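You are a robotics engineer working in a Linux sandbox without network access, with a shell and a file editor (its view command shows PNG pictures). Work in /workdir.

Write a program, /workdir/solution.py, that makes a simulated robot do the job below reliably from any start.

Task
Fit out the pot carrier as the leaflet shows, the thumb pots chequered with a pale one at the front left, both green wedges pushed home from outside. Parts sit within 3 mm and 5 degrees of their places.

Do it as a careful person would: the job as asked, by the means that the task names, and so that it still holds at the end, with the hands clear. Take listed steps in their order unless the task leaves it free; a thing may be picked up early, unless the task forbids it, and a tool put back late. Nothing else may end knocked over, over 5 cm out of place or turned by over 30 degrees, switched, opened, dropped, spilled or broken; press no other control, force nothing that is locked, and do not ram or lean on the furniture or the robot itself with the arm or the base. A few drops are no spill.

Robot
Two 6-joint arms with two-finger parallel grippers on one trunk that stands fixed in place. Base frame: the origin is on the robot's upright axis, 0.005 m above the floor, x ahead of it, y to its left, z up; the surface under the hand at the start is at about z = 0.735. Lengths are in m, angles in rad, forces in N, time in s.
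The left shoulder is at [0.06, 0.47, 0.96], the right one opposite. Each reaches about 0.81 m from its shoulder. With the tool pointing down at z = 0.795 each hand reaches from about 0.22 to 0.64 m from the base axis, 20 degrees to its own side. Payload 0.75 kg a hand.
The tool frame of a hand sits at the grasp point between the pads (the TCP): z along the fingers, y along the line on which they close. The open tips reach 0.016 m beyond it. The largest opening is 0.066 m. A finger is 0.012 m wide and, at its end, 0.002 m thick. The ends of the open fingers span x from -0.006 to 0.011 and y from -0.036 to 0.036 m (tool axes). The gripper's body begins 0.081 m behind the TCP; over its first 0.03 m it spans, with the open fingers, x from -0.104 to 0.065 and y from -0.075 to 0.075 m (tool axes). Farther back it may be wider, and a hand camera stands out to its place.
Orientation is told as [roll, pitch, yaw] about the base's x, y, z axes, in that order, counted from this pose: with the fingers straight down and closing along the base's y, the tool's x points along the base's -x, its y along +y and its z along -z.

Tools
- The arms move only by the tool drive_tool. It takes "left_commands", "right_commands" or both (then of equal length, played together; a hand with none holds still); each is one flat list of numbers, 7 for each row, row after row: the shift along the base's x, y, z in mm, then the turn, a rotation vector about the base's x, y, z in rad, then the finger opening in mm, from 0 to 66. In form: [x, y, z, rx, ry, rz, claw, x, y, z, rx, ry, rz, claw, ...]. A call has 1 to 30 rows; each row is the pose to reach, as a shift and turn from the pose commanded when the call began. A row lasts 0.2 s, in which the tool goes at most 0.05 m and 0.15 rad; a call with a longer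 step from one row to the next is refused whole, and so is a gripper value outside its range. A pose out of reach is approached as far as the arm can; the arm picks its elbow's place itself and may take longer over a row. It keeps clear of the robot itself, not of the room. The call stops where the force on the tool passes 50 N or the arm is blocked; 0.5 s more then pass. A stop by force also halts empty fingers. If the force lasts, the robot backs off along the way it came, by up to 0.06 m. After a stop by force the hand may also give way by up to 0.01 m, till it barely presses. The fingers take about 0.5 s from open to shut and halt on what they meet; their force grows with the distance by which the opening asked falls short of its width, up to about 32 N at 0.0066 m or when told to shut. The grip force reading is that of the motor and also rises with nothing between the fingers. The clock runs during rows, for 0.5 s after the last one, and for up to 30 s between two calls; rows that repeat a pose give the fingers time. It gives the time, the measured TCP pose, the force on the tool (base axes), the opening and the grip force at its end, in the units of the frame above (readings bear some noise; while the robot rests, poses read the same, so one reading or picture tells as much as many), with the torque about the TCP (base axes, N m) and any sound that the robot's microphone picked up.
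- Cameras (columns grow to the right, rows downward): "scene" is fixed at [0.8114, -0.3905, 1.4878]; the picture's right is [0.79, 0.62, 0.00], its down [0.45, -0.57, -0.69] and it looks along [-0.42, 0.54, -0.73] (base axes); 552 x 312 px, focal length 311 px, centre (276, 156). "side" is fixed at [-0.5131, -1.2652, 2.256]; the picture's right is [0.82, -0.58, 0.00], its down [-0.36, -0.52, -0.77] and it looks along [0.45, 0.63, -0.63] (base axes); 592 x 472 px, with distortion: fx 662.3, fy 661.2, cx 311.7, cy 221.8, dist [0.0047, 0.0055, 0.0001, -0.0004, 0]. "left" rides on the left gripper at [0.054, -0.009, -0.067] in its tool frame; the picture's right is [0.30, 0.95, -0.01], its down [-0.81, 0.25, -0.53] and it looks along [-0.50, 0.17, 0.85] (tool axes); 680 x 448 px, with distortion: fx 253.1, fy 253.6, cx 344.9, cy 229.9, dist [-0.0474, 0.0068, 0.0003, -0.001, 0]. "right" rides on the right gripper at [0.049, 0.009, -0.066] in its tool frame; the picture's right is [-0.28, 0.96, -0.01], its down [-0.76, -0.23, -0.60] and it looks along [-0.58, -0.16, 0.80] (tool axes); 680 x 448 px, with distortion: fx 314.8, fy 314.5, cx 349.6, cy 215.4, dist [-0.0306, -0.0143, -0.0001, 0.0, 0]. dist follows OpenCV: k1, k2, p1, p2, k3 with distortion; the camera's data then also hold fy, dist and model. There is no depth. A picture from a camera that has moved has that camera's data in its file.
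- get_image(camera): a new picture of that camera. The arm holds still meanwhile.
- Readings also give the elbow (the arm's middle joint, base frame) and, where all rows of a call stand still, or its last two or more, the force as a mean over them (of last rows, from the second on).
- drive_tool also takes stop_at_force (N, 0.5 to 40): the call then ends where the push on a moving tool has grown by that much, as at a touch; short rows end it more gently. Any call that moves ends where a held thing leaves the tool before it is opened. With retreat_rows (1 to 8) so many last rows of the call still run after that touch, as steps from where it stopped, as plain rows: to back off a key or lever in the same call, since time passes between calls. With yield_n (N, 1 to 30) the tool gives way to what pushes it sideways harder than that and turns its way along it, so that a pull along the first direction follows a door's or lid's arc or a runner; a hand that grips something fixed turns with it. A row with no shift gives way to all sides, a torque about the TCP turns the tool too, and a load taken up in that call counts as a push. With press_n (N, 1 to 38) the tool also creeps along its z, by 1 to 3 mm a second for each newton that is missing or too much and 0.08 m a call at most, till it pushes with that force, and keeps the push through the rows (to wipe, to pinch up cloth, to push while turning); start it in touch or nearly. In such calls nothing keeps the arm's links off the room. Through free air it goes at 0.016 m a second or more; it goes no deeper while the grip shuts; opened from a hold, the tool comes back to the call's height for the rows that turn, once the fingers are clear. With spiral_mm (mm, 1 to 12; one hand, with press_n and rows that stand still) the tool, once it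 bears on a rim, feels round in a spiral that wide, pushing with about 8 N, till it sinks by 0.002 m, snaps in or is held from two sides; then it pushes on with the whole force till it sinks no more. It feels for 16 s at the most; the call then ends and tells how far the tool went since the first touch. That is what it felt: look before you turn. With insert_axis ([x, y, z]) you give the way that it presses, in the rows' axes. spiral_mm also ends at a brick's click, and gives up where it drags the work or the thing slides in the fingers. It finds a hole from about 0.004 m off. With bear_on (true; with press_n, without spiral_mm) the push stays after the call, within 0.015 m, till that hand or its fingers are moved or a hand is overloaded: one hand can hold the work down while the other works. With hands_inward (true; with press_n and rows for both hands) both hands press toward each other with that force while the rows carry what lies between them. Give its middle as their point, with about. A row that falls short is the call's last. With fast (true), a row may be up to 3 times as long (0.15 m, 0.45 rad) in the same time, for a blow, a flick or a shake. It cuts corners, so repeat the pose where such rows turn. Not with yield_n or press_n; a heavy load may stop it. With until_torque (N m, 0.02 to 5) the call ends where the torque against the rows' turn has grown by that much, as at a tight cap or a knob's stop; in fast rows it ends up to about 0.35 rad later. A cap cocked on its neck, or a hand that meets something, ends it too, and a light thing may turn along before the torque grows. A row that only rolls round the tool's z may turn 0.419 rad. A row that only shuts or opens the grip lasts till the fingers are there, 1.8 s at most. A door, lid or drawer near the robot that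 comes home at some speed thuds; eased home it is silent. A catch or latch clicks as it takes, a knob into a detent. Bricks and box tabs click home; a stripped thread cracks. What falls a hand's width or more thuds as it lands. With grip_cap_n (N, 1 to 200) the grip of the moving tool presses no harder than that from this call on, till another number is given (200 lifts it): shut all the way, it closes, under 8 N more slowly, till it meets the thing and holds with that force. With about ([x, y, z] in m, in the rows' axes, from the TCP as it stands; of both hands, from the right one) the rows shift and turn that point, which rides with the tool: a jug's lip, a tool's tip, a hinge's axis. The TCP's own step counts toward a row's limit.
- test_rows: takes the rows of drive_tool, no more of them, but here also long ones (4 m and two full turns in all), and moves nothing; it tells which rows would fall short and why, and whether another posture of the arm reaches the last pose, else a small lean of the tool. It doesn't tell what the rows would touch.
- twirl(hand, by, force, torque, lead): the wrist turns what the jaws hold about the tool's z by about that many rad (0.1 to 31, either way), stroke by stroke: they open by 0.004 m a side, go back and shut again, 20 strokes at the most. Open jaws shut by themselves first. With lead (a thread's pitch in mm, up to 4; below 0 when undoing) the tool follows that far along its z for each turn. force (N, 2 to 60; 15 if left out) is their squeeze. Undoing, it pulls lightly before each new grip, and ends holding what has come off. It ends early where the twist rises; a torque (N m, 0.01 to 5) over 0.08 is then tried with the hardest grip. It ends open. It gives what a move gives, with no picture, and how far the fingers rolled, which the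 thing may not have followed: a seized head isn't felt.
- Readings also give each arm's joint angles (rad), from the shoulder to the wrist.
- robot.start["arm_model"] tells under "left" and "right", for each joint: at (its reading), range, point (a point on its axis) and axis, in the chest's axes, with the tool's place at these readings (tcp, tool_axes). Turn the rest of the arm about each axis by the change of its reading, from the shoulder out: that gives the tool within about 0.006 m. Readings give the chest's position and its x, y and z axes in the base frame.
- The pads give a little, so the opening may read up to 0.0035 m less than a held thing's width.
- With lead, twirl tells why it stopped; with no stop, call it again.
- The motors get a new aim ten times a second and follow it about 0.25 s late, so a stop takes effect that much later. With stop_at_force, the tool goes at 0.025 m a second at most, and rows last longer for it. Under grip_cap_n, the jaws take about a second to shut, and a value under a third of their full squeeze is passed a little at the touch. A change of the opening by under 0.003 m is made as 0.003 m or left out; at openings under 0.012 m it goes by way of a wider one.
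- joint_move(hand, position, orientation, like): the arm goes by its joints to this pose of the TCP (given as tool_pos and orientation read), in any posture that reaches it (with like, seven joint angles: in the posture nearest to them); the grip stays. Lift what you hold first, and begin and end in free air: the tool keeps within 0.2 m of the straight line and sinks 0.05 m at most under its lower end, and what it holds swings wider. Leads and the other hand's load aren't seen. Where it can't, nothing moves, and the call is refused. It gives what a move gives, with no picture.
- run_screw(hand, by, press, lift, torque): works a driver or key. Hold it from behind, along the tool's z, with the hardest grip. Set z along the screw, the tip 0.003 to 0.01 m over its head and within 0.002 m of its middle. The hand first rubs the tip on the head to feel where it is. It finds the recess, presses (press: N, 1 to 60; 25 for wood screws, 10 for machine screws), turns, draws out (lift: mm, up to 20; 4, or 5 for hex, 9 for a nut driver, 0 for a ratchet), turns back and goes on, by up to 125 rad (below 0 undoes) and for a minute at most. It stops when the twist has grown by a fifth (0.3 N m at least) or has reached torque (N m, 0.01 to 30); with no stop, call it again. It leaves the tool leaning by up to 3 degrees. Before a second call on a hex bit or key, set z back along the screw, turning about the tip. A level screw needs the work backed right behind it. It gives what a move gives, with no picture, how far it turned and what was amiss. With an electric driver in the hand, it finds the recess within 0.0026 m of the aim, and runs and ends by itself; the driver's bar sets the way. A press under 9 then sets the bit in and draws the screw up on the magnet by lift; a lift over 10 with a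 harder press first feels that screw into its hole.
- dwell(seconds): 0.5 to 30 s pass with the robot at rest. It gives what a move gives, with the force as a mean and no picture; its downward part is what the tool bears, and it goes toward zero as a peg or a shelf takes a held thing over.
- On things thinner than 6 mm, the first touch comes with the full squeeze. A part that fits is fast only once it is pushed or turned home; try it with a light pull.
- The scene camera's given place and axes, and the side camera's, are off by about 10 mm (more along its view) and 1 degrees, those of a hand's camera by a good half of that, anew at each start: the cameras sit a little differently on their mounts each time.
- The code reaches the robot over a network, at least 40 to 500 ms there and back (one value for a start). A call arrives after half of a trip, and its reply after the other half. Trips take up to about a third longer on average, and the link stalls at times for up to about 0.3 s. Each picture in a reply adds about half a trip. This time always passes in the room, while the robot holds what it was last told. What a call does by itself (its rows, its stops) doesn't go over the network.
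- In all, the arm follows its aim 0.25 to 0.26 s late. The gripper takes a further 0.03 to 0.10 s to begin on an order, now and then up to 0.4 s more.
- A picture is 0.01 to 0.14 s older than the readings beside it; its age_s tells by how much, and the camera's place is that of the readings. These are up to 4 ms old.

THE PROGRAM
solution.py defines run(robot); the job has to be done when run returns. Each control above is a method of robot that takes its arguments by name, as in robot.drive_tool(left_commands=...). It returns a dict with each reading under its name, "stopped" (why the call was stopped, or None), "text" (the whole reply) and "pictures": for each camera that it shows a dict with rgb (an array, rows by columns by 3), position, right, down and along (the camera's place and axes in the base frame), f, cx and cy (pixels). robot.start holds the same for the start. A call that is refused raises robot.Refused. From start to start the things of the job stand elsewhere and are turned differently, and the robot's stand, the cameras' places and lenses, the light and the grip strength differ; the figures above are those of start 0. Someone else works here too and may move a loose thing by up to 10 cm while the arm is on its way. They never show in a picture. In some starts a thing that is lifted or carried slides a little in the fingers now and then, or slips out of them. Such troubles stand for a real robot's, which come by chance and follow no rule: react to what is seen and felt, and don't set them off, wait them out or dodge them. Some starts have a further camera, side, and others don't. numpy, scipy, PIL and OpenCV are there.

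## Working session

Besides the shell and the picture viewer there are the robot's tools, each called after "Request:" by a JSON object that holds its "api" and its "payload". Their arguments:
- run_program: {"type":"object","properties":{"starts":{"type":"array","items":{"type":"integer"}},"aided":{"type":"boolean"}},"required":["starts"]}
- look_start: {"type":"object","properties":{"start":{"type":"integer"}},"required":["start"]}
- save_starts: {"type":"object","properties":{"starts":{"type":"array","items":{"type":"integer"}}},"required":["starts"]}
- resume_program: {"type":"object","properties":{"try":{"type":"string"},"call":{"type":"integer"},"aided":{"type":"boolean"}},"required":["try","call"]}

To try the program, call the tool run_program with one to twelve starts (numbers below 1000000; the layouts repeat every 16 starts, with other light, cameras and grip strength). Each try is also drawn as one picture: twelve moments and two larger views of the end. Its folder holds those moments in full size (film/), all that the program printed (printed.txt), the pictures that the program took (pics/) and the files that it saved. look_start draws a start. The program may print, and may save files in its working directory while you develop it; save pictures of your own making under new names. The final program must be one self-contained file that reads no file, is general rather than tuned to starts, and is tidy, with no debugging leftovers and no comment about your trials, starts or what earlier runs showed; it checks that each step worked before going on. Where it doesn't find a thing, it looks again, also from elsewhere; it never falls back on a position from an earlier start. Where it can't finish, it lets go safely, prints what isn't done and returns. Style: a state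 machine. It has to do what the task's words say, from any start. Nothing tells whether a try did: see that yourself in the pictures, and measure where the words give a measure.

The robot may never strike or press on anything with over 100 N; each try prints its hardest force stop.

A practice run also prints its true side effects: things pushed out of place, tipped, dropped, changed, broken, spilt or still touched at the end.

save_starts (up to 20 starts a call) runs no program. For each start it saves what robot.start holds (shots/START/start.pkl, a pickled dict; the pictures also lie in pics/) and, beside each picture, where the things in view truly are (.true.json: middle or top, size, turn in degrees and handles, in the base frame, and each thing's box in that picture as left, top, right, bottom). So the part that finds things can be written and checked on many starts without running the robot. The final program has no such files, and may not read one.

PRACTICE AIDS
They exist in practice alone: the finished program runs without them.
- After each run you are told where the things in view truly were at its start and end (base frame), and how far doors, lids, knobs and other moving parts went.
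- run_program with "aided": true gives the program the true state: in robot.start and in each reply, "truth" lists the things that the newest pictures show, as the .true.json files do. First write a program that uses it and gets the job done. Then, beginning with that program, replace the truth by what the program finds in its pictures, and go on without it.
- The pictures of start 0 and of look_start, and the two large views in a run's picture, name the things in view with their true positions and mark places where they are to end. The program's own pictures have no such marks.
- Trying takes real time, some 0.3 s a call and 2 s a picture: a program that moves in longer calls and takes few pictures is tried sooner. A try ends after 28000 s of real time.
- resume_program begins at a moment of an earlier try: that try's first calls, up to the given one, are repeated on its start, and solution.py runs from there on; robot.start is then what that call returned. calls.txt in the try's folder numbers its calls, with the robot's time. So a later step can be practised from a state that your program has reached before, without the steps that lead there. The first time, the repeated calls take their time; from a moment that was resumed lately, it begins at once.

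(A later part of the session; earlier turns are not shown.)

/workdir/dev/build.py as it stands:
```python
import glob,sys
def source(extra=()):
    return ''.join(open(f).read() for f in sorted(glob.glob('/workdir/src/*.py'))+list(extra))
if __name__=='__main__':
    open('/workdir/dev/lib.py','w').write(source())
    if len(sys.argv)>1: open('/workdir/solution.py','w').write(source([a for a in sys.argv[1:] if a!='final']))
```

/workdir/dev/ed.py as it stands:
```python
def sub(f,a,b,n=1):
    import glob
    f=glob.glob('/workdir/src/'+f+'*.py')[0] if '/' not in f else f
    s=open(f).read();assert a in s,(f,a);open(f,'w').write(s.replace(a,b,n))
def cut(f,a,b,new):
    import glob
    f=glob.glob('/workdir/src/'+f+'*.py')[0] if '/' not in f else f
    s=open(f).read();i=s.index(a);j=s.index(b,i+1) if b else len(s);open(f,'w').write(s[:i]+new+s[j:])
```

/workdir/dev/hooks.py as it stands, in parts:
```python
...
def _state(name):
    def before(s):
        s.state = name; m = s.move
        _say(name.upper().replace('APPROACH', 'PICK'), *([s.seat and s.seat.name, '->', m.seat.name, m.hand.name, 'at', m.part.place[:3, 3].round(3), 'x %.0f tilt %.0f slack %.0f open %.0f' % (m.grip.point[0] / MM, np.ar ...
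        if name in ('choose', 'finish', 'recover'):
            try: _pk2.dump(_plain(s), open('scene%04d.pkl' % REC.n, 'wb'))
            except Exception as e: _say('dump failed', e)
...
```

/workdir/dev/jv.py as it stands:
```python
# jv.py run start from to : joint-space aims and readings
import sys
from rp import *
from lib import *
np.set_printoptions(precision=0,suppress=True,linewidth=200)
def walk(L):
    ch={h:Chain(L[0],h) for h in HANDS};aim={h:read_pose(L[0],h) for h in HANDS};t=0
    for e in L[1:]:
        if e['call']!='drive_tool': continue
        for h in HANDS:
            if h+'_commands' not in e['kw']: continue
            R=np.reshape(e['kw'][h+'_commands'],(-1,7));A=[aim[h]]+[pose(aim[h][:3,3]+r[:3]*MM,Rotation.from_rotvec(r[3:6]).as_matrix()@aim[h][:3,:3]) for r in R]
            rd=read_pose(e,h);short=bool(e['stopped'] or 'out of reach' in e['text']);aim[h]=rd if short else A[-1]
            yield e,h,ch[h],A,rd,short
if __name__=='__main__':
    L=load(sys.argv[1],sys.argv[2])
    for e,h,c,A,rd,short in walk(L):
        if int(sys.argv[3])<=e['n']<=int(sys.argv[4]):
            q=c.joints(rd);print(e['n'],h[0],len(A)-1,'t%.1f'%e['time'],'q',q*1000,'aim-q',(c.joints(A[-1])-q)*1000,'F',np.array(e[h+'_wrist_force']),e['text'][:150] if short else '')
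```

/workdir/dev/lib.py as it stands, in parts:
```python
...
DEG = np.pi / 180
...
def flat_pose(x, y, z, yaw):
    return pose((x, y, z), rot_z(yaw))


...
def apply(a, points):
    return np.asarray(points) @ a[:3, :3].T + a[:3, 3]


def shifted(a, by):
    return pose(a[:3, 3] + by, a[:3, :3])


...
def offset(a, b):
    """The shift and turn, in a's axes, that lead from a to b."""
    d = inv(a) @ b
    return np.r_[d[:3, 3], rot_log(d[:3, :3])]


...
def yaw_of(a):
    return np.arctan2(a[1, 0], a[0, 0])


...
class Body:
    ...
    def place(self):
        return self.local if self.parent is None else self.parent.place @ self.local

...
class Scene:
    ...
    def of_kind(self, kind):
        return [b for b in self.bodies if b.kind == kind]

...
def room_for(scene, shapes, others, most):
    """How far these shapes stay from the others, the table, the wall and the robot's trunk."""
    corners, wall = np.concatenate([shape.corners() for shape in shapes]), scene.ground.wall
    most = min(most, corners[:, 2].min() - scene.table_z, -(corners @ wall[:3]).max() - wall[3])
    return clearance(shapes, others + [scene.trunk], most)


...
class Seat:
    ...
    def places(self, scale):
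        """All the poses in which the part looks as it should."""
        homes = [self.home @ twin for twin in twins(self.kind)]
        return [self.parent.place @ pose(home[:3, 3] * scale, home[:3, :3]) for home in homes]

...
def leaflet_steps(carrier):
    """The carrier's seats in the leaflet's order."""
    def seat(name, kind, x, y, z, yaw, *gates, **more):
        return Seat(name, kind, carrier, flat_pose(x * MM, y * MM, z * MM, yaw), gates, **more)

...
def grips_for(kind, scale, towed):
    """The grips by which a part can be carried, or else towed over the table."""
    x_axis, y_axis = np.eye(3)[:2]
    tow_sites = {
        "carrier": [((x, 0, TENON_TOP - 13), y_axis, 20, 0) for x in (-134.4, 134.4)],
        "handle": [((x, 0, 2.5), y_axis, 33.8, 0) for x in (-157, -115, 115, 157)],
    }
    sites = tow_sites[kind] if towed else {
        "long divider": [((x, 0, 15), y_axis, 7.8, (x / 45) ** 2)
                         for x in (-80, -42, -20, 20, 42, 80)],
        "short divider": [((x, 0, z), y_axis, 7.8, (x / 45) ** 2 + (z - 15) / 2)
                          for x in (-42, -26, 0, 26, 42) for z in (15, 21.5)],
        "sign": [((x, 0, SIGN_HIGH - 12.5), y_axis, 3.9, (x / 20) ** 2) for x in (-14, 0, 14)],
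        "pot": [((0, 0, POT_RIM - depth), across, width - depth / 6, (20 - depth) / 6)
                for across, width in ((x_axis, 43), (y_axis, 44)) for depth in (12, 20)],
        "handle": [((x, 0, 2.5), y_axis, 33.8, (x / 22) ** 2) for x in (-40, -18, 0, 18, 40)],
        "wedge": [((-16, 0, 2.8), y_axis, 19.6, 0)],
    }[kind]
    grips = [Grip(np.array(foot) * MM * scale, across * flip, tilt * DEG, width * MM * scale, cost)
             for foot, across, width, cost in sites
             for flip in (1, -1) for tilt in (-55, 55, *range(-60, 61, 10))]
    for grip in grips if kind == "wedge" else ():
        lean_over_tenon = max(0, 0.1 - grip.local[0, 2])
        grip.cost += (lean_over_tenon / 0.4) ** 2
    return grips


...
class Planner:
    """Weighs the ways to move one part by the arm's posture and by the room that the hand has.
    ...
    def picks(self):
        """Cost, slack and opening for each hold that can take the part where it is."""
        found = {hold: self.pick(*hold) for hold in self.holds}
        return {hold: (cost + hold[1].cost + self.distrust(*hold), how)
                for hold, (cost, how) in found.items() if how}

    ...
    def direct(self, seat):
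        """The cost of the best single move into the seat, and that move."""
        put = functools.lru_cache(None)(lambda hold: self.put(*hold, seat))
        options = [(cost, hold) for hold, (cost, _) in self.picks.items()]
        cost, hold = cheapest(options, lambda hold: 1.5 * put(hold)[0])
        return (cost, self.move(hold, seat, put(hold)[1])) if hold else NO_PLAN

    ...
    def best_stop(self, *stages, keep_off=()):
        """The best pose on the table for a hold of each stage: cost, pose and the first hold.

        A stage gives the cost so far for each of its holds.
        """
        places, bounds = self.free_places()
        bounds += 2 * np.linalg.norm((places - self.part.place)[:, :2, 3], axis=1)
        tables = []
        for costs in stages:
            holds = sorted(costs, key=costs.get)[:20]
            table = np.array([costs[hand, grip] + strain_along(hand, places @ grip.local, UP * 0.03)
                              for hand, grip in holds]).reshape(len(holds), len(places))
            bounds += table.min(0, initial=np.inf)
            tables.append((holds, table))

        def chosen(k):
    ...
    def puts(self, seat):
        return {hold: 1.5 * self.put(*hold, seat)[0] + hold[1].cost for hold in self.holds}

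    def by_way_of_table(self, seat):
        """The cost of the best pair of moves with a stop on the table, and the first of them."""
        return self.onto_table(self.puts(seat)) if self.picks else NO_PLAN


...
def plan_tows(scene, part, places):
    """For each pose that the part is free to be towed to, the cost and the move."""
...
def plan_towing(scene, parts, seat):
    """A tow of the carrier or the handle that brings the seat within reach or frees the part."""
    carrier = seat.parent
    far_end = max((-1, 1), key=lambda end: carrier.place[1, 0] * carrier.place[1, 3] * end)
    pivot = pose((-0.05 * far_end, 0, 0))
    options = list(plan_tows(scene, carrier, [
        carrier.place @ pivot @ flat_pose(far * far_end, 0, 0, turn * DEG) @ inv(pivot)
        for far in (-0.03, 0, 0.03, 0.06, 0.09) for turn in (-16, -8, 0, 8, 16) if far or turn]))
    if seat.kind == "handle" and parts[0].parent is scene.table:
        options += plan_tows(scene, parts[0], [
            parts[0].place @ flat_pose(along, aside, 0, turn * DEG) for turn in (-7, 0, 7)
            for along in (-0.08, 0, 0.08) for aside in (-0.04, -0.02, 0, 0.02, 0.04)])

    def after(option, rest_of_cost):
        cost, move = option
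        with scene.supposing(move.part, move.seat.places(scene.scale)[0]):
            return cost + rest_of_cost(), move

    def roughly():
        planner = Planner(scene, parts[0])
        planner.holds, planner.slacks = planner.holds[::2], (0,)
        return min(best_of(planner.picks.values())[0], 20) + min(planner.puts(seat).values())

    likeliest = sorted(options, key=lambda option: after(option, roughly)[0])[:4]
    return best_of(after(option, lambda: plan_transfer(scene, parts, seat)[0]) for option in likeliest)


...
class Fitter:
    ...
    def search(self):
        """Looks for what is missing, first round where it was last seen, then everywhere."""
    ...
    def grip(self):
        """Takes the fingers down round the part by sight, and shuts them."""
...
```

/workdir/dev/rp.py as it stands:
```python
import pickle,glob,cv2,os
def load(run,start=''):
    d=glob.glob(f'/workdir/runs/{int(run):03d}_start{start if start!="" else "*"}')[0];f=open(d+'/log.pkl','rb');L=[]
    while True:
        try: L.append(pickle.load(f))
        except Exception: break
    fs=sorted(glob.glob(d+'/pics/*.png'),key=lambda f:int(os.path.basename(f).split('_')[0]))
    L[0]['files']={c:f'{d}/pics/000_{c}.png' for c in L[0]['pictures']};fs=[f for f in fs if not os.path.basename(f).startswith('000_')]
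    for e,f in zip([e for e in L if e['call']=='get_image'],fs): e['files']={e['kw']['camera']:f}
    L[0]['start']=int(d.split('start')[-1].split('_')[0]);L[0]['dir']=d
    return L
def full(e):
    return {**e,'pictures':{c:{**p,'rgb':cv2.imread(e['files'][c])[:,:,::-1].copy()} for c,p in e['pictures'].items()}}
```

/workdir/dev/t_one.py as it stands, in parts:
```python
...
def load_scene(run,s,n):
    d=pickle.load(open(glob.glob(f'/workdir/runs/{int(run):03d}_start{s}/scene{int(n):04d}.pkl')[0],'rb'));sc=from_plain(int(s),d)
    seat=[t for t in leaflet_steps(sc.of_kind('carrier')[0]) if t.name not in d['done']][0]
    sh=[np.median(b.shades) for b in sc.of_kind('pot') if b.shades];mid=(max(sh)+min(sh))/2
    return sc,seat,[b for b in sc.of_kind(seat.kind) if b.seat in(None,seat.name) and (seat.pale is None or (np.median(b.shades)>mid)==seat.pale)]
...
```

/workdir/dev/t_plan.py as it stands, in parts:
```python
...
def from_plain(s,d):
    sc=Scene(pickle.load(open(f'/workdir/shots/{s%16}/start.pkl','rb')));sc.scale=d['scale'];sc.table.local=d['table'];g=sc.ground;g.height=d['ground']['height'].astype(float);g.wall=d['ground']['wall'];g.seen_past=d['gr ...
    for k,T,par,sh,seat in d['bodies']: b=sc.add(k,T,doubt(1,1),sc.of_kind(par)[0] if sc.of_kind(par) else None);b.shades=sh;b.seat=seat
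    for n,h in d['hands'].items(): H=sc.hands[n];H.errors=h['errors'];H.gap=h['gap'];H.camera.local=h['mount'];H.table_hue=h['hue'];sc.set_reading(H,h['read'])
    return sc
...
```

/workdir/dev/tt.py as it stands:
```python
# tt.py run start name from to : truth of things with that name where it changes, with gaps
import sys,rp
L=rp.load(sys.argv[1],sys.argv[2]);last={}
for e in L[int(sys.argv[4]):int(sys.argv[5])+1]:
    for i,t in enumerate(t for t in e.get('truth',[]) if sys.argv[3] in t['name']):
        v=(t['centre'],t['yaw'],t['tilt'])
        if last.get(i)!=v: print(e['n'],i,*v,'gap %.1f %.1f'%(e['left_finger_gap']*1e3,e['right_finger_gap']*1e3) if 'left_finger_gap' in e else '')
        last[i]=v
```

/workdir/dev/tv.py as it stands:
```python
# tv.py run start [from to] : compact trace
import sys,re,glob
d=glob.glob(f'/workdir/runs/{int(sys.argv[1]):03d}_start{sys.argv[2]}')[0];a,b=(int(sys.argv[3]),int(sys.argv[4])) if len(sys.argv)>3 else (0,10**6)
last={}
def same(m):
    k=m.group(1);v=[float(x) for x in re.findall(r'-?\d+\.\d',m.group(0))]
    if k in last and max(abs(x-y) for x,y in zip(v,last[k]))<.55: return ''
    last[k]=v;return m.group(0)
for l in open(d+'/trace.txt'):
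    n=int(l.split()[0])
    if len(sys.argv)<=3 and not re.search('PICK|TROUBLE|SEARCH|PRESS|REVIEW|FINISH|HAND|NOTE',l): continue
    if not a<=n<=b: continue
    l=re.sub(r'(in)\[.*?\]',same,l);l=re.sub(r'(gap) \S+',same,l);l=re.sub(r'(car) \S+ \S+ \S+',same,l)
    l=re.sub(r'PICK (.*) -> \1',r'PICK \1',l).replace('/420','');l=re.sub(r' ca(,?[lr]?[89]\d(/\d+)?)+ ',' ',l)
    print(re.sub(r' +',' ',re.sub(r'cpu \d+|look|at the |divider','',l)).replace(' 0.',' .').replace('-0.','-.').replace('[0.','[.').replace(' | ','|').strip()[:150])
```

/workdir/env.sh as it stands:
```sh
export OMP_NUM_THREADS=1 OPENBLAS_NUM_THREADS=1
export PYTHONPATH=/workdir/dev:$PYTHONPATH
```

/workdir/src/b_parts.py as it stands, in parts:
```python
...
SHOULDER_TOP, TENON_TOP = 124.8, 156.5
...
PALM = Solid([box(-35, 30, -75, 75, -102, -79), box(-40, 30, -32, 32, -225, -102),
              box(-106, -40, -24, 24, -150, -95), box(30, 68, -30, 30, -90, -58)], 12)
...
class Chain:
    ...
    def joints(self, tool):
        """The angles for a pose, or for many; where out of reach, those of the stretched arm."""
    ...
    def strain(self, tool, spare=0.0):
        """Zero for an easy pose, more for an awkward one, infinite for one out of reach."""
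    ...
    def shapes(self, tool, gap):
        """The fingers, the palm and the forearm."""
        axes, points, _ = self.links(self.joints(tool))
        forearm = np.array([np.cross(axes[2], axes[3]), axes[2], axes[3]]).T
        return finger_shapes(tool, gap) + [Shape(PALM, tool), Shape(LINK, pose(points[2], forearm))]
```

```bash
cd /workdir && . env.sh; python3 dev/tv.py 19 51 | tail -12; n=$(grep -m1 TROUBLE runs/019_start51/trace.txt | cut -d' ' -f1); python3 dev/tv.py 19 51 $((n-14)) $((n+8)); python3 dev/jv.py 19 51 $((n-6)) $((n+5)); python3 dev/tt.py 19 51 pale $((n-8)) $((n+8)); python3 dev/tv.py 19 54 | grep -v "pot . [a-z]* left at" | tail -22
```

```text
256 PICK sign left at [.302 .49 .741] x 0 tilt 30 slack 0 open 30
303 PICK pale pot 1 front left at [ .282 -. .737] x 0 tilt 20 slack 0 open 66
317 TROUBLE the left arm was stopped on its way
317 TROUBLE the pot is not in the fingers
317 SEARCH
325 SEARCH
346 SEARCH
368 SEARCH
392 SEARCH
414 SEARCH
437 SEARCH
437 FINISH
303 l sil94/364,r92/68 [-.2 .4 -.6|.4 .0 .2] car 502.1 205.1 78.6
303 CHOOSE
303 PICK pale pot 1 front left at [ .282 -. .737] x 0 tilt 20 slack 0 open 66
309 l po93/222 tool[-44.9 -4.1 -134.1|.6 -1.5 -.3]
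310 GRIP
311 l po90 tool[-11.3 -.4 -23.1|.7 -.2 .2]
313 l po90 tool[-.5 -.8 -1.2|.2 -.1 .5]
314 LIFT
316 l po89 [-151.4 206.9 32.3|-.3 .5 .0] in[.7 .1 .9|-.5 -.0 .0] gap 39.8
316 CARRY
317 TROUBLE the left arm was stopped on its way
317 RECOVER
317 TROUBLE the pot is not in the fingers
317 RECOVER
317 CHOOSE
317 SEARCH
319 l
321 l
323 l
325 l
325 CHOOSE
325 SEARCH
312 l 5 t599.1 q [-1048.   638.  1574.  -362.   709.  1035.] aim-q [ -7.   6.  -4.  20. -10. -23.] F [ 0. -1.  2.] 
314 l 4 t601.5 q [-1048.   638.  1576.  -363.   705.  1028.] aim-q [ -7.   6.  -5.  22.  -6. -17.] F [-1.  1.  4.] 
315 l 5 t603.2 q [-1048.   558.  1565.  -331.   788.   982.] aim-q [ -6. -21. -20.  22.   1. -22.] F [ 0. -1. -3.] 
317 l 21 t607.1 q [-900.  496. 1078. -261. 1348.  927.] aim-q [ 323.  242. -374.  -44.  174.  289.] F [ 2. -4.  2.] time: 607.1
left_tool_pos: [0.3558, 0.0165, 1.0059]
left_orientation: [0.014, -0.339, -1.8]
left_wrist_force: [2.4, -4.3, 1.5]
left_ft_torque: [0.1, 0
318 l 14 t610.8 q [-993.  306. 1372.  110. 1346. -429.] aim-q [  9.   3.  16. -22. -25.   7.] F [ 2. -1.  2.] 
320 l 12 t614.5 q [-898.  424. 1141.   68. 1648.  785.] aim-q [ 4. 11. -3. -3. -3.  1.] F [-3.  5. -3.] 
322 l 6 t616.9 q [-891.  286. 1411. -106. 1362.  964.] aim-q [  3. -16.  15.  -0. -12.   0.] F [ 3. -5.  1.] 
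309 0 [0.278, -0.003, 0.771] -102.0 0 
309 1 [0.52, -0.094, 0.771] -116.0 0 
309 2 [0.416, 0.02, 0.771] -85.0 0 
309 3 [0.515, -0.178, 0.771] -109.0 0 
314 0 [0.278, -0.002, 0.771] -102.0 0 gap 39.8 66.0
315 0 [0.277, -0.001, 0.811] -102.0 0 gap 39.8 66.0
317 0 [0.271, 0.03, 0.762] -60.0 96 gap 0.0 66.0
245 PICK right short left at [.599 .482 .744] x 25 tilt 30 slack 0 open 33
339 PICK sign left at [.347 .422 .748] x 0 tilt 10 slack -7 open 30
411 PICK pale pot 2 back -> table right at [ .36 -.156 .744] x 0 tilt 10 slack 0 open 64
478 PICK pale pot 3 front -> table right at [ .501 -.21 .744] x 0 tilt 10 slack 0 open 64
532 PICK pale pot 4 back -> table right at [ .426 -.173 .744] x 0 tilt 10 slack 0 open 65
613 PICK dark pot 2 front -> table right at [ .618 -.209 .744] x 0 tilt 20 slack 0 open 64
685 PICK dark pot 3 back -> table right at [ .535 -.053 .744] x 0 tilt 20 slack 0 open 65
738 PICK dark pot 4 front -> table right at [ .628 -.025 .744] x 0 tilt 50 slack -20 open 65
795 REVIEW
800 PICK handle left at [.397 .158 .744] x 0 tilt 20 slack 0 open 58
860 PICK left wedge left at [.325 .15 .744] x -15 tilt 0 slack 0 open 45
895 PICK right wedge -> table left at [.536 .13 .744] x -128 tilt 10 slack 0 open 45
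916 PICK right wedge -> table left at [.57 .118 .744] x -128 tilt 30 slack 0 open 45
934 PICK right wedge -> table right at [.331 .003 .744] x -15 tilt 10 slack 0 open 45
961 PICK right wedge -> table right at [ .399 -.04 .744] x -15 tilt 10 slack 0 open 45
983 PICK right wedge -> table right at [ .401 -.041 .744] x -15 tilt 10 slack 0 open 45
1007 PICK right wedge -> table right at [ .401 -.039 .744] x -15 tilt 10 slack 0 open 45
1031 NOTE skip right wedge
1031 REVIEW
1037 PICK None -> table left at [.589 .109 .744] x -128 tilt 30 slack 0 open 45
1059 REVIEW
1063 FINISH
```

```bash
cd /workdir && . env.sh && python3 - <<'E'
import rp,numpy as np
from jv import *
L=rp.load(19,51)
print(L[317]['text']);print(L[317]['stopped'],L[316]['time'])
for e,h,c,A,rd,short in walk(L):
    if e['n']==317:
        for a in A: print((a[:3,3]*1000).round(),c.joints(a)*1000)
E
ls runs/019_start51/film; python3 dev/tv.py 19 54 934 1012 | grep -v "^[0-9]* [A-Z_]*$"
```

```text
time: 607.1
left_tool_pos: [0.3558, 0.0165, 1.0059]
left_orientation: [0.014, -0.339, -1.8]
left_wrist_force: [2.4, -4.3, 1.5]
left_ft_torque: [0.1, 0.07, -0.06]
left_finger_gap: 0.0
left_finger_force: 25.0
left_joint angles: [0.901, 0.497, 0.0, 1.077, 0.26, 1.347, -0.927]
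left_elbow: [0.1809, 0.3169, 1.1949]
right_tool_pos: [0.2921, -0.4107, 1.0412]
right_orientation: [-0.061, 0.004, -0.009]
right_wrist_force: [0.8, 0.1, -0.1]
right_ft_torque: [-0.03, 0.05, 0.0]
right_finger_gap: 0.066
right_finger_force: 0.1
right_joint angles: [0.298, -0.379, 0.0, 2.016, -0.058, 1.527, 0.311]
right_elbow: [0.0069, -0.486, 1.261]
left joints allow a turn about the tool's z of: [2.094, -3.84]
chest position: [0.0001, -0.0001, 0.9598]
chest axes: [[1.0, 0.0, 0.0], [0.0, 1.0, 0.0], [0.0, 0.0, 1.0]]
heard: thud
stopped in row 11 (left hand): the held thing left the tool; the commanded pose is now the measured one
00_0s.png
01_28s.png
02_97s.png
03_126s.png
04_171s.png
05_215s.png
06_312s.png
07_387s.png
08_487s.png
09_601s.png
10_835s.png
11_940s.png
934 l [-21.2 7.6 .0|-.0 -.0 1.7] car 588.0 109.0 -91.8
934 PICK right wedge -> table right at [.331 .003 .744] x -15 tilt 10 slack 0 open 45
937 r we98/200 tool[-27.3 4.1 -169.5|-1.5 1.3 -.3]
939 r we92/310 tool[-3.1 2.8 -28.9|-.7 .3 -.4]
941 r we94/313 tool[-4.7 .2 -24.5|-.2 -.1 -.0]
943 r we83/316 tool[2.5 1.3 .6|-.2 .1 -.5]
945 r we83/317 tool[2.6 1.2 .5|-.0 .4 -.3]
948 r we94/231 [82.8 18.6 39.7|.1 .1 -51.1] in[-2.9 .2 -1.8|-.4 .8 1.3] gap 18.0
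950 r we83/230 [-3.0 -3.3 177.0|1.0 1.7 -1.4] car 588.6 108.8 -91.8
952 r we83/229 [-1.3 6.4 19.3|.2 .3 .0]
954 r we84/229 [-.6 1.0 15.0|.1 -.0 .2]
956 r we82/230 [1.8 .5 3.3|.1 -.1 -.0]
958 r we78/230 [1.5 .9 .3|.1 -.0 -.0]
961 r we94/285 [1.3 .8 .1|-.0 -.3 .2]
961 PICK right wedge -> table right at [ .399 -.04 .744] x -15 tilt 10 slack 0 open 45
964 r we99/185 tool[-31.7 -3.4 -176.3|.8 -.2 -.0]
966 r we93/308 tool[-4.0 1.0 -33.2|.5 .4 -.3]
968 r we85/324 tool[.7 .4 -.6|.2 .2 -.1]
971 r we85/244 [2.3 1.3 37.9|.4 -.1 -.2] in[-1.2 .1 .5|-.7 .7 .5]
973 r we85/238 [.2 -4.8 178.2|-.1 .3 -.3]
975 r we86/239 [-1.1 1.1 26.2|-1.2 .5 -.2]
978 r we85/239 [.0 .1 4.1|-.2 -.0 .4]
980 r we84/238 [-.4 -1.2 .8|-.5 .1 .2] in[-.9 .2 -.1|-.8 1.1 .6]
983 r we94/308 [-1.2 .1 .4|-.5 -.3 1.0]
983 PICK right wedge -> table right at [ .401 -.041 .744] x -15 tilt 10 slack 0 open 45
986 r we99/200 tool[-30.3 -2.8 -176.9|.5 .1 .3]
988 r we91/308 tool[-4.3 1.7 -34.8|.7 .4 -.3]
990 r we85/320 tool[2.3 2.5 .7|.2 .5 .3]
992 r we90/325 tool[-.2 1.2 .7|.2 -.1 -.1]
995 r we88/238 [-1.2 .2 37.9|-.1 .5 .2] in[-.2 .1 -1.1|-.4 1.2 .8]
997 r we85/242 [1.2 -3.4 178.2|-.1 .1 -.3]
999 r we84/241 [.4 .2 23.2|-.1 .3 .3]
1002 r we82/241 [.4 -1.7 3.6|-.3 -.2 -.0]
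1004 r we82/241 [.1 -1.5 .3|-.3 -.1 -.1]
1007 r we94/279 [-.1 -1.4 .2|-.5 -.4 -.1]
1007 PICK right wedge -> table right at [ .401 -.039 .744] x -15 tilt 10 slack 0 open 45
1010 r we98/200 tool[-31.3 -1.3 -176.7|.3 .2 .4]
1012 r we90/307 tool[-4.0 3.9 -33.3|.3 .5 .1]Traceback (most recent call last):
  File "<stdin>", line 4, in <module>
KeyError: 'time'
```

```bash
cd /workdir && . env.sh; cat dev/t_one.py; grep -n "def cheapest" -A16 src/*.py | cut -d- -f3-; cat > /tmp/t6.py <<'E'
from t_plan import *
def ld(run,st,n):
    d=pickle.load(open(f'/workdir/runs/{run:03d}_start{st}/scene{n:04d}.pkl','rb'));return from_plain(st,d)
for n in (895,916,983):
    sc=ld(19,54,n);C=sc.of_kind('carrier')[0];seat=leaflet_steps(C)[-1];w=[b for b in sc.of_kind('wedge') if b.parent is not C][0]
    pl=Planner(sc,w);P=pl.puts(seat);print(n,C.place[:2,3],yaw_of(C.place)/DEG,seat.places(sc.scale)[0][:3,3])
    for h in sorted(P,key=P.get)[:5]:
        print(h[0].name,'tilt %.0f'%(np.arcsin(h[1].local[0,2])/DEG),h[1].local[1,1].round(),'put %.1f'%P[h],'grip %.1f'%h[1].cost,'pick',pl.picks.get(h))
    print(pl.direct(seat)[0],pl.by_way_of_table(seat)[0],plan_towing(sc,[w],seat)[0])
E
python3 /tmp/t6.py
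```

```text
# t_one.py run start n : plan the next move from a dumped scene
from t_plan import *
def load_scene(run,s,n):
    d=pickle.load(open(glob.glob(f'/workdir/runs/{int(run):03d}_start{s}/scene{int(n):04d}.pkl')[0],'rb'));sc=from_plain(int(s),d)
    seat=[t for t in leaflet_steps(sc.of_kind('carrier')[0]) if t.name not in d['done']][0]
    sh=[np.median(b.shades) for b in sc.of_kind('pot') if b.shades];mid=(max(sh)+min(sh))/2
    return sc,seat,[b for b in sc.of_kind(seat.kind) if b.seat in(None,seat.name) and (seat.pale is None or (np.median(b.shades)>mid)==seat.pale)]
if __name__=='__main__':
  sc,seat,parts=load_scene(*sys.argv[1:4])
  for k in range(3):
    t=time.time();c,m=plan_move(sc,parts,seat);print(seat.name,round(c,1),'%.1fs'%(time.time()-t))
    if not m: break
    T=m.seat.places(sc.scale)[m.twin];print(' ',m.part.kind,m.hand.name,m.seat.name,m.towed,(m.grip.point/MM).round(),m.grip.local[:3,2].round(2),(offset(m.part.place,T)*1000).round())
    if m.seat is seat: break
    m.part.local=inv(m.part.parent.place)@T
src/e_space.py:84:def cheapest(options, further_cost):
    """The best of (cost, option) pairs, where the rest of the cost is slow to work out."""
    best, least = None, np.inf
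    for cost, option in sorted(options, key=lambda pair: pair[0]):
        if cost >= least:
            break
        cost += further_cost(option)
        if cost < least:
            best, least = option, cost
    return least, best


SIGHT_LINE = 20 * DEG


def viewpoint(scene, arm, points, distance, slant, but=(), keep_off=(), unlike=(), floor=0.0,
              facing=None):
895 [0.53643868 0.12983422] -72.279046715428 [0.57523034 0.00844545 0.87459193]
left tilt 55 1.0 put inf grip 1.2 pick None
left tilt -55 1.0 put inf grip 6.5 pick None
left tilt 60 1.0 put inf grip 1.4 pick None
left tilt 50 1.0 put inf grip 1.0 pick None
left tilt 40 1.0 put inf grip 0.6 pick None
inf inf 13.441340148522336
916 [0.56977654 0.11809597] -85.5004945969804 [ 0.57979381 -0.00893932  0.87461904]
right tilt 60 -1.0 put 5.5 grip 1.4 pick None
left tilt 55 1.0 put inf grip 1.2 pick None
left tilt -55 1.0 put inf grip 6.5 pick None
left tilt 60 1.0 put inf grip 1.4 pick None
left tilt 50 1.0 put inf grip 1.0 pick None
inf inf 12.395681779757897
983 [0.58872453 0.10861978] -91.7699146169676 [ 0.58485286 -0.0187275   0.87462468]
right tilt 60 -1.0 put 3.8 grip 1.4 pick None
right tilt 55 -1.0 put 3.9 grip 1.2 pick None
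right tilt 60 1.0 put 4.1 grip 1.4 pick None
right tilt 50 -1.0 put 4.1 grip 1.0 pick None
right tilt 55 1.0 put 4.2 grip 1.2 pick None
inf 11.095372775003796 10.170776030579713
```

```bash
cd /workdir && cat src/e_space.py
```

```text
# ---------------------------------------------------------------- free space and viewpoints

class Ground:
    """How high something may stand on each spot, judging by where bare table was seen."""

    CELL, CORNER = 0.01, np.array([0.0, -0.6])
    LEVELS = (0.23, 0.17, 0.12, 0.08, 0.05, 0.025, 0.0)

    def __init__(self, own_width):
        self.wall = np.array([0, 1, 0, -own_width])
        self.spots = np.stack(np.mgrid[:100, :150], -1) * self.CELL + self.CORNER
        own_room = (self.spots[..., 0] < 0.27) & (np.abs(self.spots[..., 1]) < own_width)
        self.height = np.where(own_room, 0.06, 0.26)
        self.seen_past = np.zeros(own_room.shape, bool)

    def take_in(self, picture, table_z):
        bare = cv2.erode(picture.table, np.ones((3, 3)))
        for level in self.LEVELS:
            points = np.dstack([self.spots, np.full(self.height.shape, table_z + level)])
            pixels = picture.pixels(points)
            near = np.linalg.norm(points - picture.camera[:3, 3], axis=2) < 0.7
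            free = near & picture.inside(pixels) & (picture.sample(bare, pixels) > 0.7)
            self.height[free] = np.minimum(self.height[free], level)
            self.seen_past |= free & (level < 0.1)

    def cells(self, points):
        cells = np.round((points[..., :2] - self.CORNER) / self.CELL).astype(int)
        cells = np.clip(cells, 0, np.array(self.height.shape) - 1)
        return cells[..., 0], cells[..., 1]

    def table_top(self):
        """The cells within the outline of all the bare table that was seen."""
        bare = cv2.morphologyEx(np.uint8(self.height == 0), cv2.MORPH_OPEN, np.ones((3, 3)))
        return cv2.fillConvexPoly(bare, cv2.convexHull(cv2.findNonZero(bare)), 1) > 0

    def in_the_open(self, spots, margin):
        """Whether each spot is on the table, with bare table showing close by."""
        near = ndimage.distance_transform_edt(~self.seen_past) * self.CELL <= margin
        return (near & ndimage.binary_dilation(self.table_top()))[self.cells(spots)]

    def find_wall(self):
        """Takes the table's left edge for the foot of a wall."""
        top = self.table_top()
        ends = [row[inside][-1] for row, inside in zip(self.spots, top) if inside.sum() > 30]
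        ends = np.float32([end for end in ends if 0.4 < end[0] < 0.8])
        dx, dy, x, y = cv2.fitLine(ends, cv2.DIST_L1, 0, 0.001, 0.001).ravel()
        normal = np.array([-dy, dx, 0]) * np.sign(dx)
        if normal[1] > 0.97:
            self.wall = np.r_[normal, -normal @ (x, y, 0) - self.CELL / 2]

    def under(self, shape):
        cells = np.int32(np.c_[self.cells(shape.corners())][:, ::-1])
        mask = np.zeros(self.height.shape, np.uint8)
        return cv2.fillConvexPoly(mask, cv2.convexHull(cells), 1) > 0

    def room(self, shapes):
        """How far each cell is from these shapes and from anything else that isn't bare table."""
        free = self.table_top() & (self.height == 0)
        for shape in shapes:
            free &= ~self.under(shape)
        return ndimage.distance_transform_edt(free) * self.CELL

    def account_for(self, shape, level):
        """Where a known thing stands, nothing unseen is higher than this level."""
        under = ndimage.binary_dilation(self.under(shape), iterations=2)
        self.height[under] = np.minimum(self.height[under], level)
        self.seen_past |= under

    def risk(self, shape, table_z):
        """The share of a shape that lies where something unseen may stand."""
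        points = shape.outline()
        return np.mean(points[:, 2] - table_z < self.height[self.cells(points)])


def room_for(scene, shapes, others, most):
    """How far these shapes stay from the others, the table, the wall and the robot's trunk."""
    corners, wall = np.concatenate([shape.corners() for shape in shapes]), scene.ground.wall
    most = min(most, corners[:, 2].min() - scene.table_z, -(corners @ wall[:3]).max() - wall[3])
    return clearance(shapes, others + [scene.trunk], most)


def cheapest(options, further_cost):
    """The best of (cost, option) pairs, where the rest of the cost is slow to work out."""
    best, least = None, np.inf
    for cost, option in sorted(options, key=lambda pair: pair[0]):
        if cost >= least:
            break
        cost += further_cost(option)
        if cost < least:
            best, least = option, cost
    return least, best


SIGHT_LINE = 20 * DEG


def viewpoint(scene, arm, points, distance, slant, but=(), keep_off=(), unlike=(), floor=0.0,
              facing=None):
    """A tool pose from which the hand's camera sees the points, from a new side if it can."""
    hand, middle, mount = arm.hand, points.mean(0), arm.hand.camera.local
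    bearing = np.arctan2(*(middle - hand.chain.shoulder)[1::-1])
    options = []
    for turn, tip, roll, far in itertools.product(np.arange(-100, 101, 20), np.arange(0, 71, 14),
                                                  (-25, 0, 25), (1, 1.3, 1.7)):
        rot = (rot_z(bearing + turn * DEG) @ rot_x(roll * DEG)
               @ rot_y(SIGHT_LINE - tip * DEG) @ DOWN)
        sight = rot @ rot_y(-SIGHT_LINE)[:, 2]
        tool = pose(middle - sight * distance * far - rot @ mount[:3, 3], rot)
        cost = hand.chain.strain(tool)
        if cost < np.inf and tool[2, 3] > scene.table_z + floor:
            cost += ((np.arccos(-sight[2]) / DEG - slant) / 25) ** 2 + abs(roll) / 80
            cost += 4 * (far - 1) + 0.2 * np.linalg.norm(hand.chain.joints(tool) - hand.q)
            cost += sum(2.5 * np.exp(-(np.linalg.norm(sight - unit(middle - eye)) / 0.45) ** 2)
                        for eye in unlike)
            if facing is not None:
                cost += (max(0, 0.6 - abs(sight @ facing)) / 0.2) ** 2
            options.append((cost, tool))
    things, screens = scene.shapes([scene.held_by(hand)]), scene.shapes(but)
    other = scene.other_hand(hand).shapes() + list(keep_off)

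    def further_cost(tool):
        shapes, camera = arm.shapes(tool), tool @ mount
        if room_for(scene, shapes, things, 0.03) < 0.03 or clearance(shapes, other, 0.045) < 0.045:
            return np.inf
        hidden = ~hand.lens.inside(hand.lens.project(apply(inv(camera), points)), 12)
        for shape in shapes[:2] + shapes[4:] + screens + (list(keep_off) or other)[:4]:
            hidden |= shape.hides(camera[:3, 3], points)
        return 10 * hidden.mean() + 30 * scene.ground.risk(shapes[2], scene.table_z)

    return cheapest(options, further_cost)[1]
```

```bash
cd /workdir && . env.sh && cat > /tmp/t6.py <<'E'
from t_one import *
sc,seat,parts=load_scene(19,54,983);w=parts[0]
pl=Planner(sc,w);P=pl.puts(seat);c,m=pl.by_way_of_table(seat);T=m.seat.places(sc.scale)[0]
print(offset(w.place,T)*1000)
for h in sorted(P,key=P.get):
  if P[h]<99:
    r=[room_for(sc,h[0].chain.shapes(p@h[1].local,.04)[2:],pl.others,.025)*1000 for p in (w.place,T)]
    print(h[0].name,'tilt %.0f'%(np.arcsin(h[1].local[0,2])/DEG),h[1].local[1,1].round(),'put %.1f'%P[h],'pick',pl.picks.get(h),np.round(r,1),h[0].chain.strain(T@h[1].local))
E
python3 /tmp/t6.py
```

```text
[  1.22032976  -0.07311234  -0.4256487    9.2484474    4.71225315 -17.17715029]
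right tilt 60 -1.0 put 3.8 pick None [-33.  -32.4] inf
right tilt 55 -1.0 put 3.9 pick None [-19.9 -19.4] 0.7628795242926925
right tilt 60 1.0 put 4.1 pick None [-11.5 -11.1] 2.132302683140487
right tilt 50 -1.0 put 4.1 pick None [-6.7 -6.1] 0.0830296066402952
right tilt 55 1.0 put 4.2 pick None [-3.3 -2.9] 0.3842290286684459
right tilt 50 1.0 put 4.5 pick None [5.  5.3] 0.16671959951072535
```

```bash
cd /workdir && . env.sh && python3 - <<'E'
from ed import *
sub('g_','''        "carrier": [((x, 0, TENON_TOP - 13), y_axis, 20, 0) for x in (-134.4, 134.4)],''','''        "carrier": [((x, 0, TENON_TOP - 13), *how) for x in (-134.4, 134.4)
                    for how in ((y_axis, 20, 0), (x_axis, 10, 3))],''')
sub('g_','''        grip.cost += (lean_over_tenon / 0.4) ** 2
    return grips''','''        grip.cost += (lean_over_tenon / 0.4) ** 2
    return [grip for grip in grips if apply(grip.local, PALM.corners)[:, 2].min() > 0.009]''')
cut('g_','''    carrier = seat.parent
    far_end''','''    if seat.kind == "handle" and''','''    here = seat.parent.place
    options = list(plan_tows(scene, seat.parent, [
        shifted(here, (x, y, 0)) @ flat_pose(0, 0, 0, turn * DEG) for turn in range(-20, 21, 10)
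        for x in (0, -0.03, -0.06, -0.1) for y in (-0.06, -0.03, 0, 0.03, 0.06, 0.1) if x or y or turn]))
''')
sub('g_','''        bounds += 2 * np.linalg.norm((places - self.part.place)[:, :2, 3], axis=1)
''','''        apart = np.linalg.norm(places - self.part.place, axis=1)
        bounds += 2 * apart[:, 3]
        if not self.spare:
            bounds[(apart[:, 3] < 0.015) & (apart[:, 0] < 0.25)] = np.inf
''')
E
python3 dev/build.py; python3 dev/t_one.py 19 54 895; (python3 dev/t_plan.py 1 4 > /tmp/o1 &); python3 dev/t_plan.py 6 9; sleep 5; cat /tmp/o1
```

```text
right wedge 11.3 4.9s
  carrier left table True [-128.    0.  141.] [ 0.  0. -1.] [  10.  -66.   -0.    0.   -0. -175.]
right wedge 4.0 0.2s
  wedge right right wedge False [-15.   0.   8.] [ 0.34  0.   -0.94] [ -16. -164.  130.    1.    3.  214.]
# 6 39s  lo:L6/20>L0/20 sh:L1/10 sh:L3/30 sh:L5/20>L1/30 si:L0/0 L4/30 R4/20>L1/20 R4/10>L0/30 R9/10>L6/30 L7/20 L6/40 R8/20>L5/30 R15/60s10>L6/40 ha:L1/20 we:L2/0 we:*L14/0[-6.  3.]>L7/-30
# 9 47s  lo:L1/20 sh:L0/10 sh:L3/20 sh:L2/30 si:L0/0 L2/55 R4/0>L1/20 R5/30>L0/30 *L11/0[0. 6.]>R5/20>L2/20 L5/20 L6/20 R7/10>L4/10 R17/50s20>L4/20 ha:L4/10 we:L2/0 we:?L7/-30
# 1 47s  lo:L1/10 sh:L1/10 sh:L7/20s10 sh:L3/30 si:L1/30 R5/20>L0/20 R5/20>L1/20 R6/30>L1/10 *L33/0[0. 3.]>R29/50s28>L5/30 L6/20 L4/10 R7/0>L4/20 R8/40>L4/30 ha:L3/10 we:L3/0 we:*L12/0[-3. -3.]>L6/20>R3/30
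```

```bash
cd /workdir && . env.sh && cat /tmp/o1 | tail -1; cat > dev/slides.py <<'E'
import sys,re,glob,numpy as np
for d in sorted(sum([glob.glob(f'/workdir/runs/{int(r):03d}_start*') for r in sys.argv[1:]],[])):
    o=[];last=None
    for l in open(d+'/trace.txt'):
        w=l.split()
        if w[1].isupper() and w[1] not in('NOTE','TROUBLE'): st=w[1]
        if w[1]=='PICK': kind=[k for k in('long','short','sign','pot','handle','wedge','') if k in l][0][:2]
        if w[1]=='LIFT': n0=int(w[0]);last=None
        m=re.search(r'in\[(.*?)\]',l)
        if m:
            v=np.array([float(x) for x in m.group(1).replace('|',' ').split()])
            if last is not None and (np.linalg.norm((v-last)[:3])>1.8 or abs(v-last)[3:].max()>3): o.append('%s:%s+%d %.0fmm%.0f°'%(kind,st[:3],int(w[0])-n0,np.linalg.norm((v-last)[:3]),abs(v-last)[3:].max()))
            last=v
    print(d[-2:],' '.join(o))
E
python3 dev/slides.py 18 19
```

```text
# 4 60s  lo:L3/0s10 sh:L1/10 sh:L5/20 sh:L6/20 si:L0/10 R3/0>L0/20 R4/20>L1/20 R5/20>L1/10 *L20/0[-3.  3.]>R13/50s10>L2/20 L5/20 R4/0>L1/0 R6/0>L3/10 R7/20>L4/20 ha:L4/30>L1/0 we:L2/10 we:?L6/-30
40 lo:ENT+27 9mm8° lo:ENT+67 2mm4° sh:CAR+5 2mm4° si:FEE+46 5mm0° po:CAR+4 5mm1°
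41 
42 we:ENT+14 1mm13°
43 
45 
46 lo:ENT+16 2mm2° lo:ENT+22 3mm0° po:CAR+5 6mm1° po:SET+9 3mm0° po:CAR+4 1mm3° ha:CAR+4 4mm0° we:CAR+5 2mm4°
47 si:CAR+9 2mm4° we:CAR+4 3mm4°
49 po:SET+21 3mm1° po:SET+34 3mm4°
48 
50 ha:CAR+8 10mm2°
51 si:CAR+13 3mm1°
52 
53 lo:CAR+8 1mm4° sh:CAR+9 1mm4° po:SET+12 7mm2° po:CAR+4 5mm0° po:CAR+4 11mm1°
54 sh:CAR+5 1mm4°
55 sh:ENT+82 1mm4° sh:REC+97 0mm7° po:CAR+4 5mm1° we:SET+13 2mm3° we:ENT+22 2mm4°
60 lo:CAR+8 3mm1° sh:ENT+23 3mm1° sh:FEE+26 3mm0° we:ENT+11 0mm8°
```

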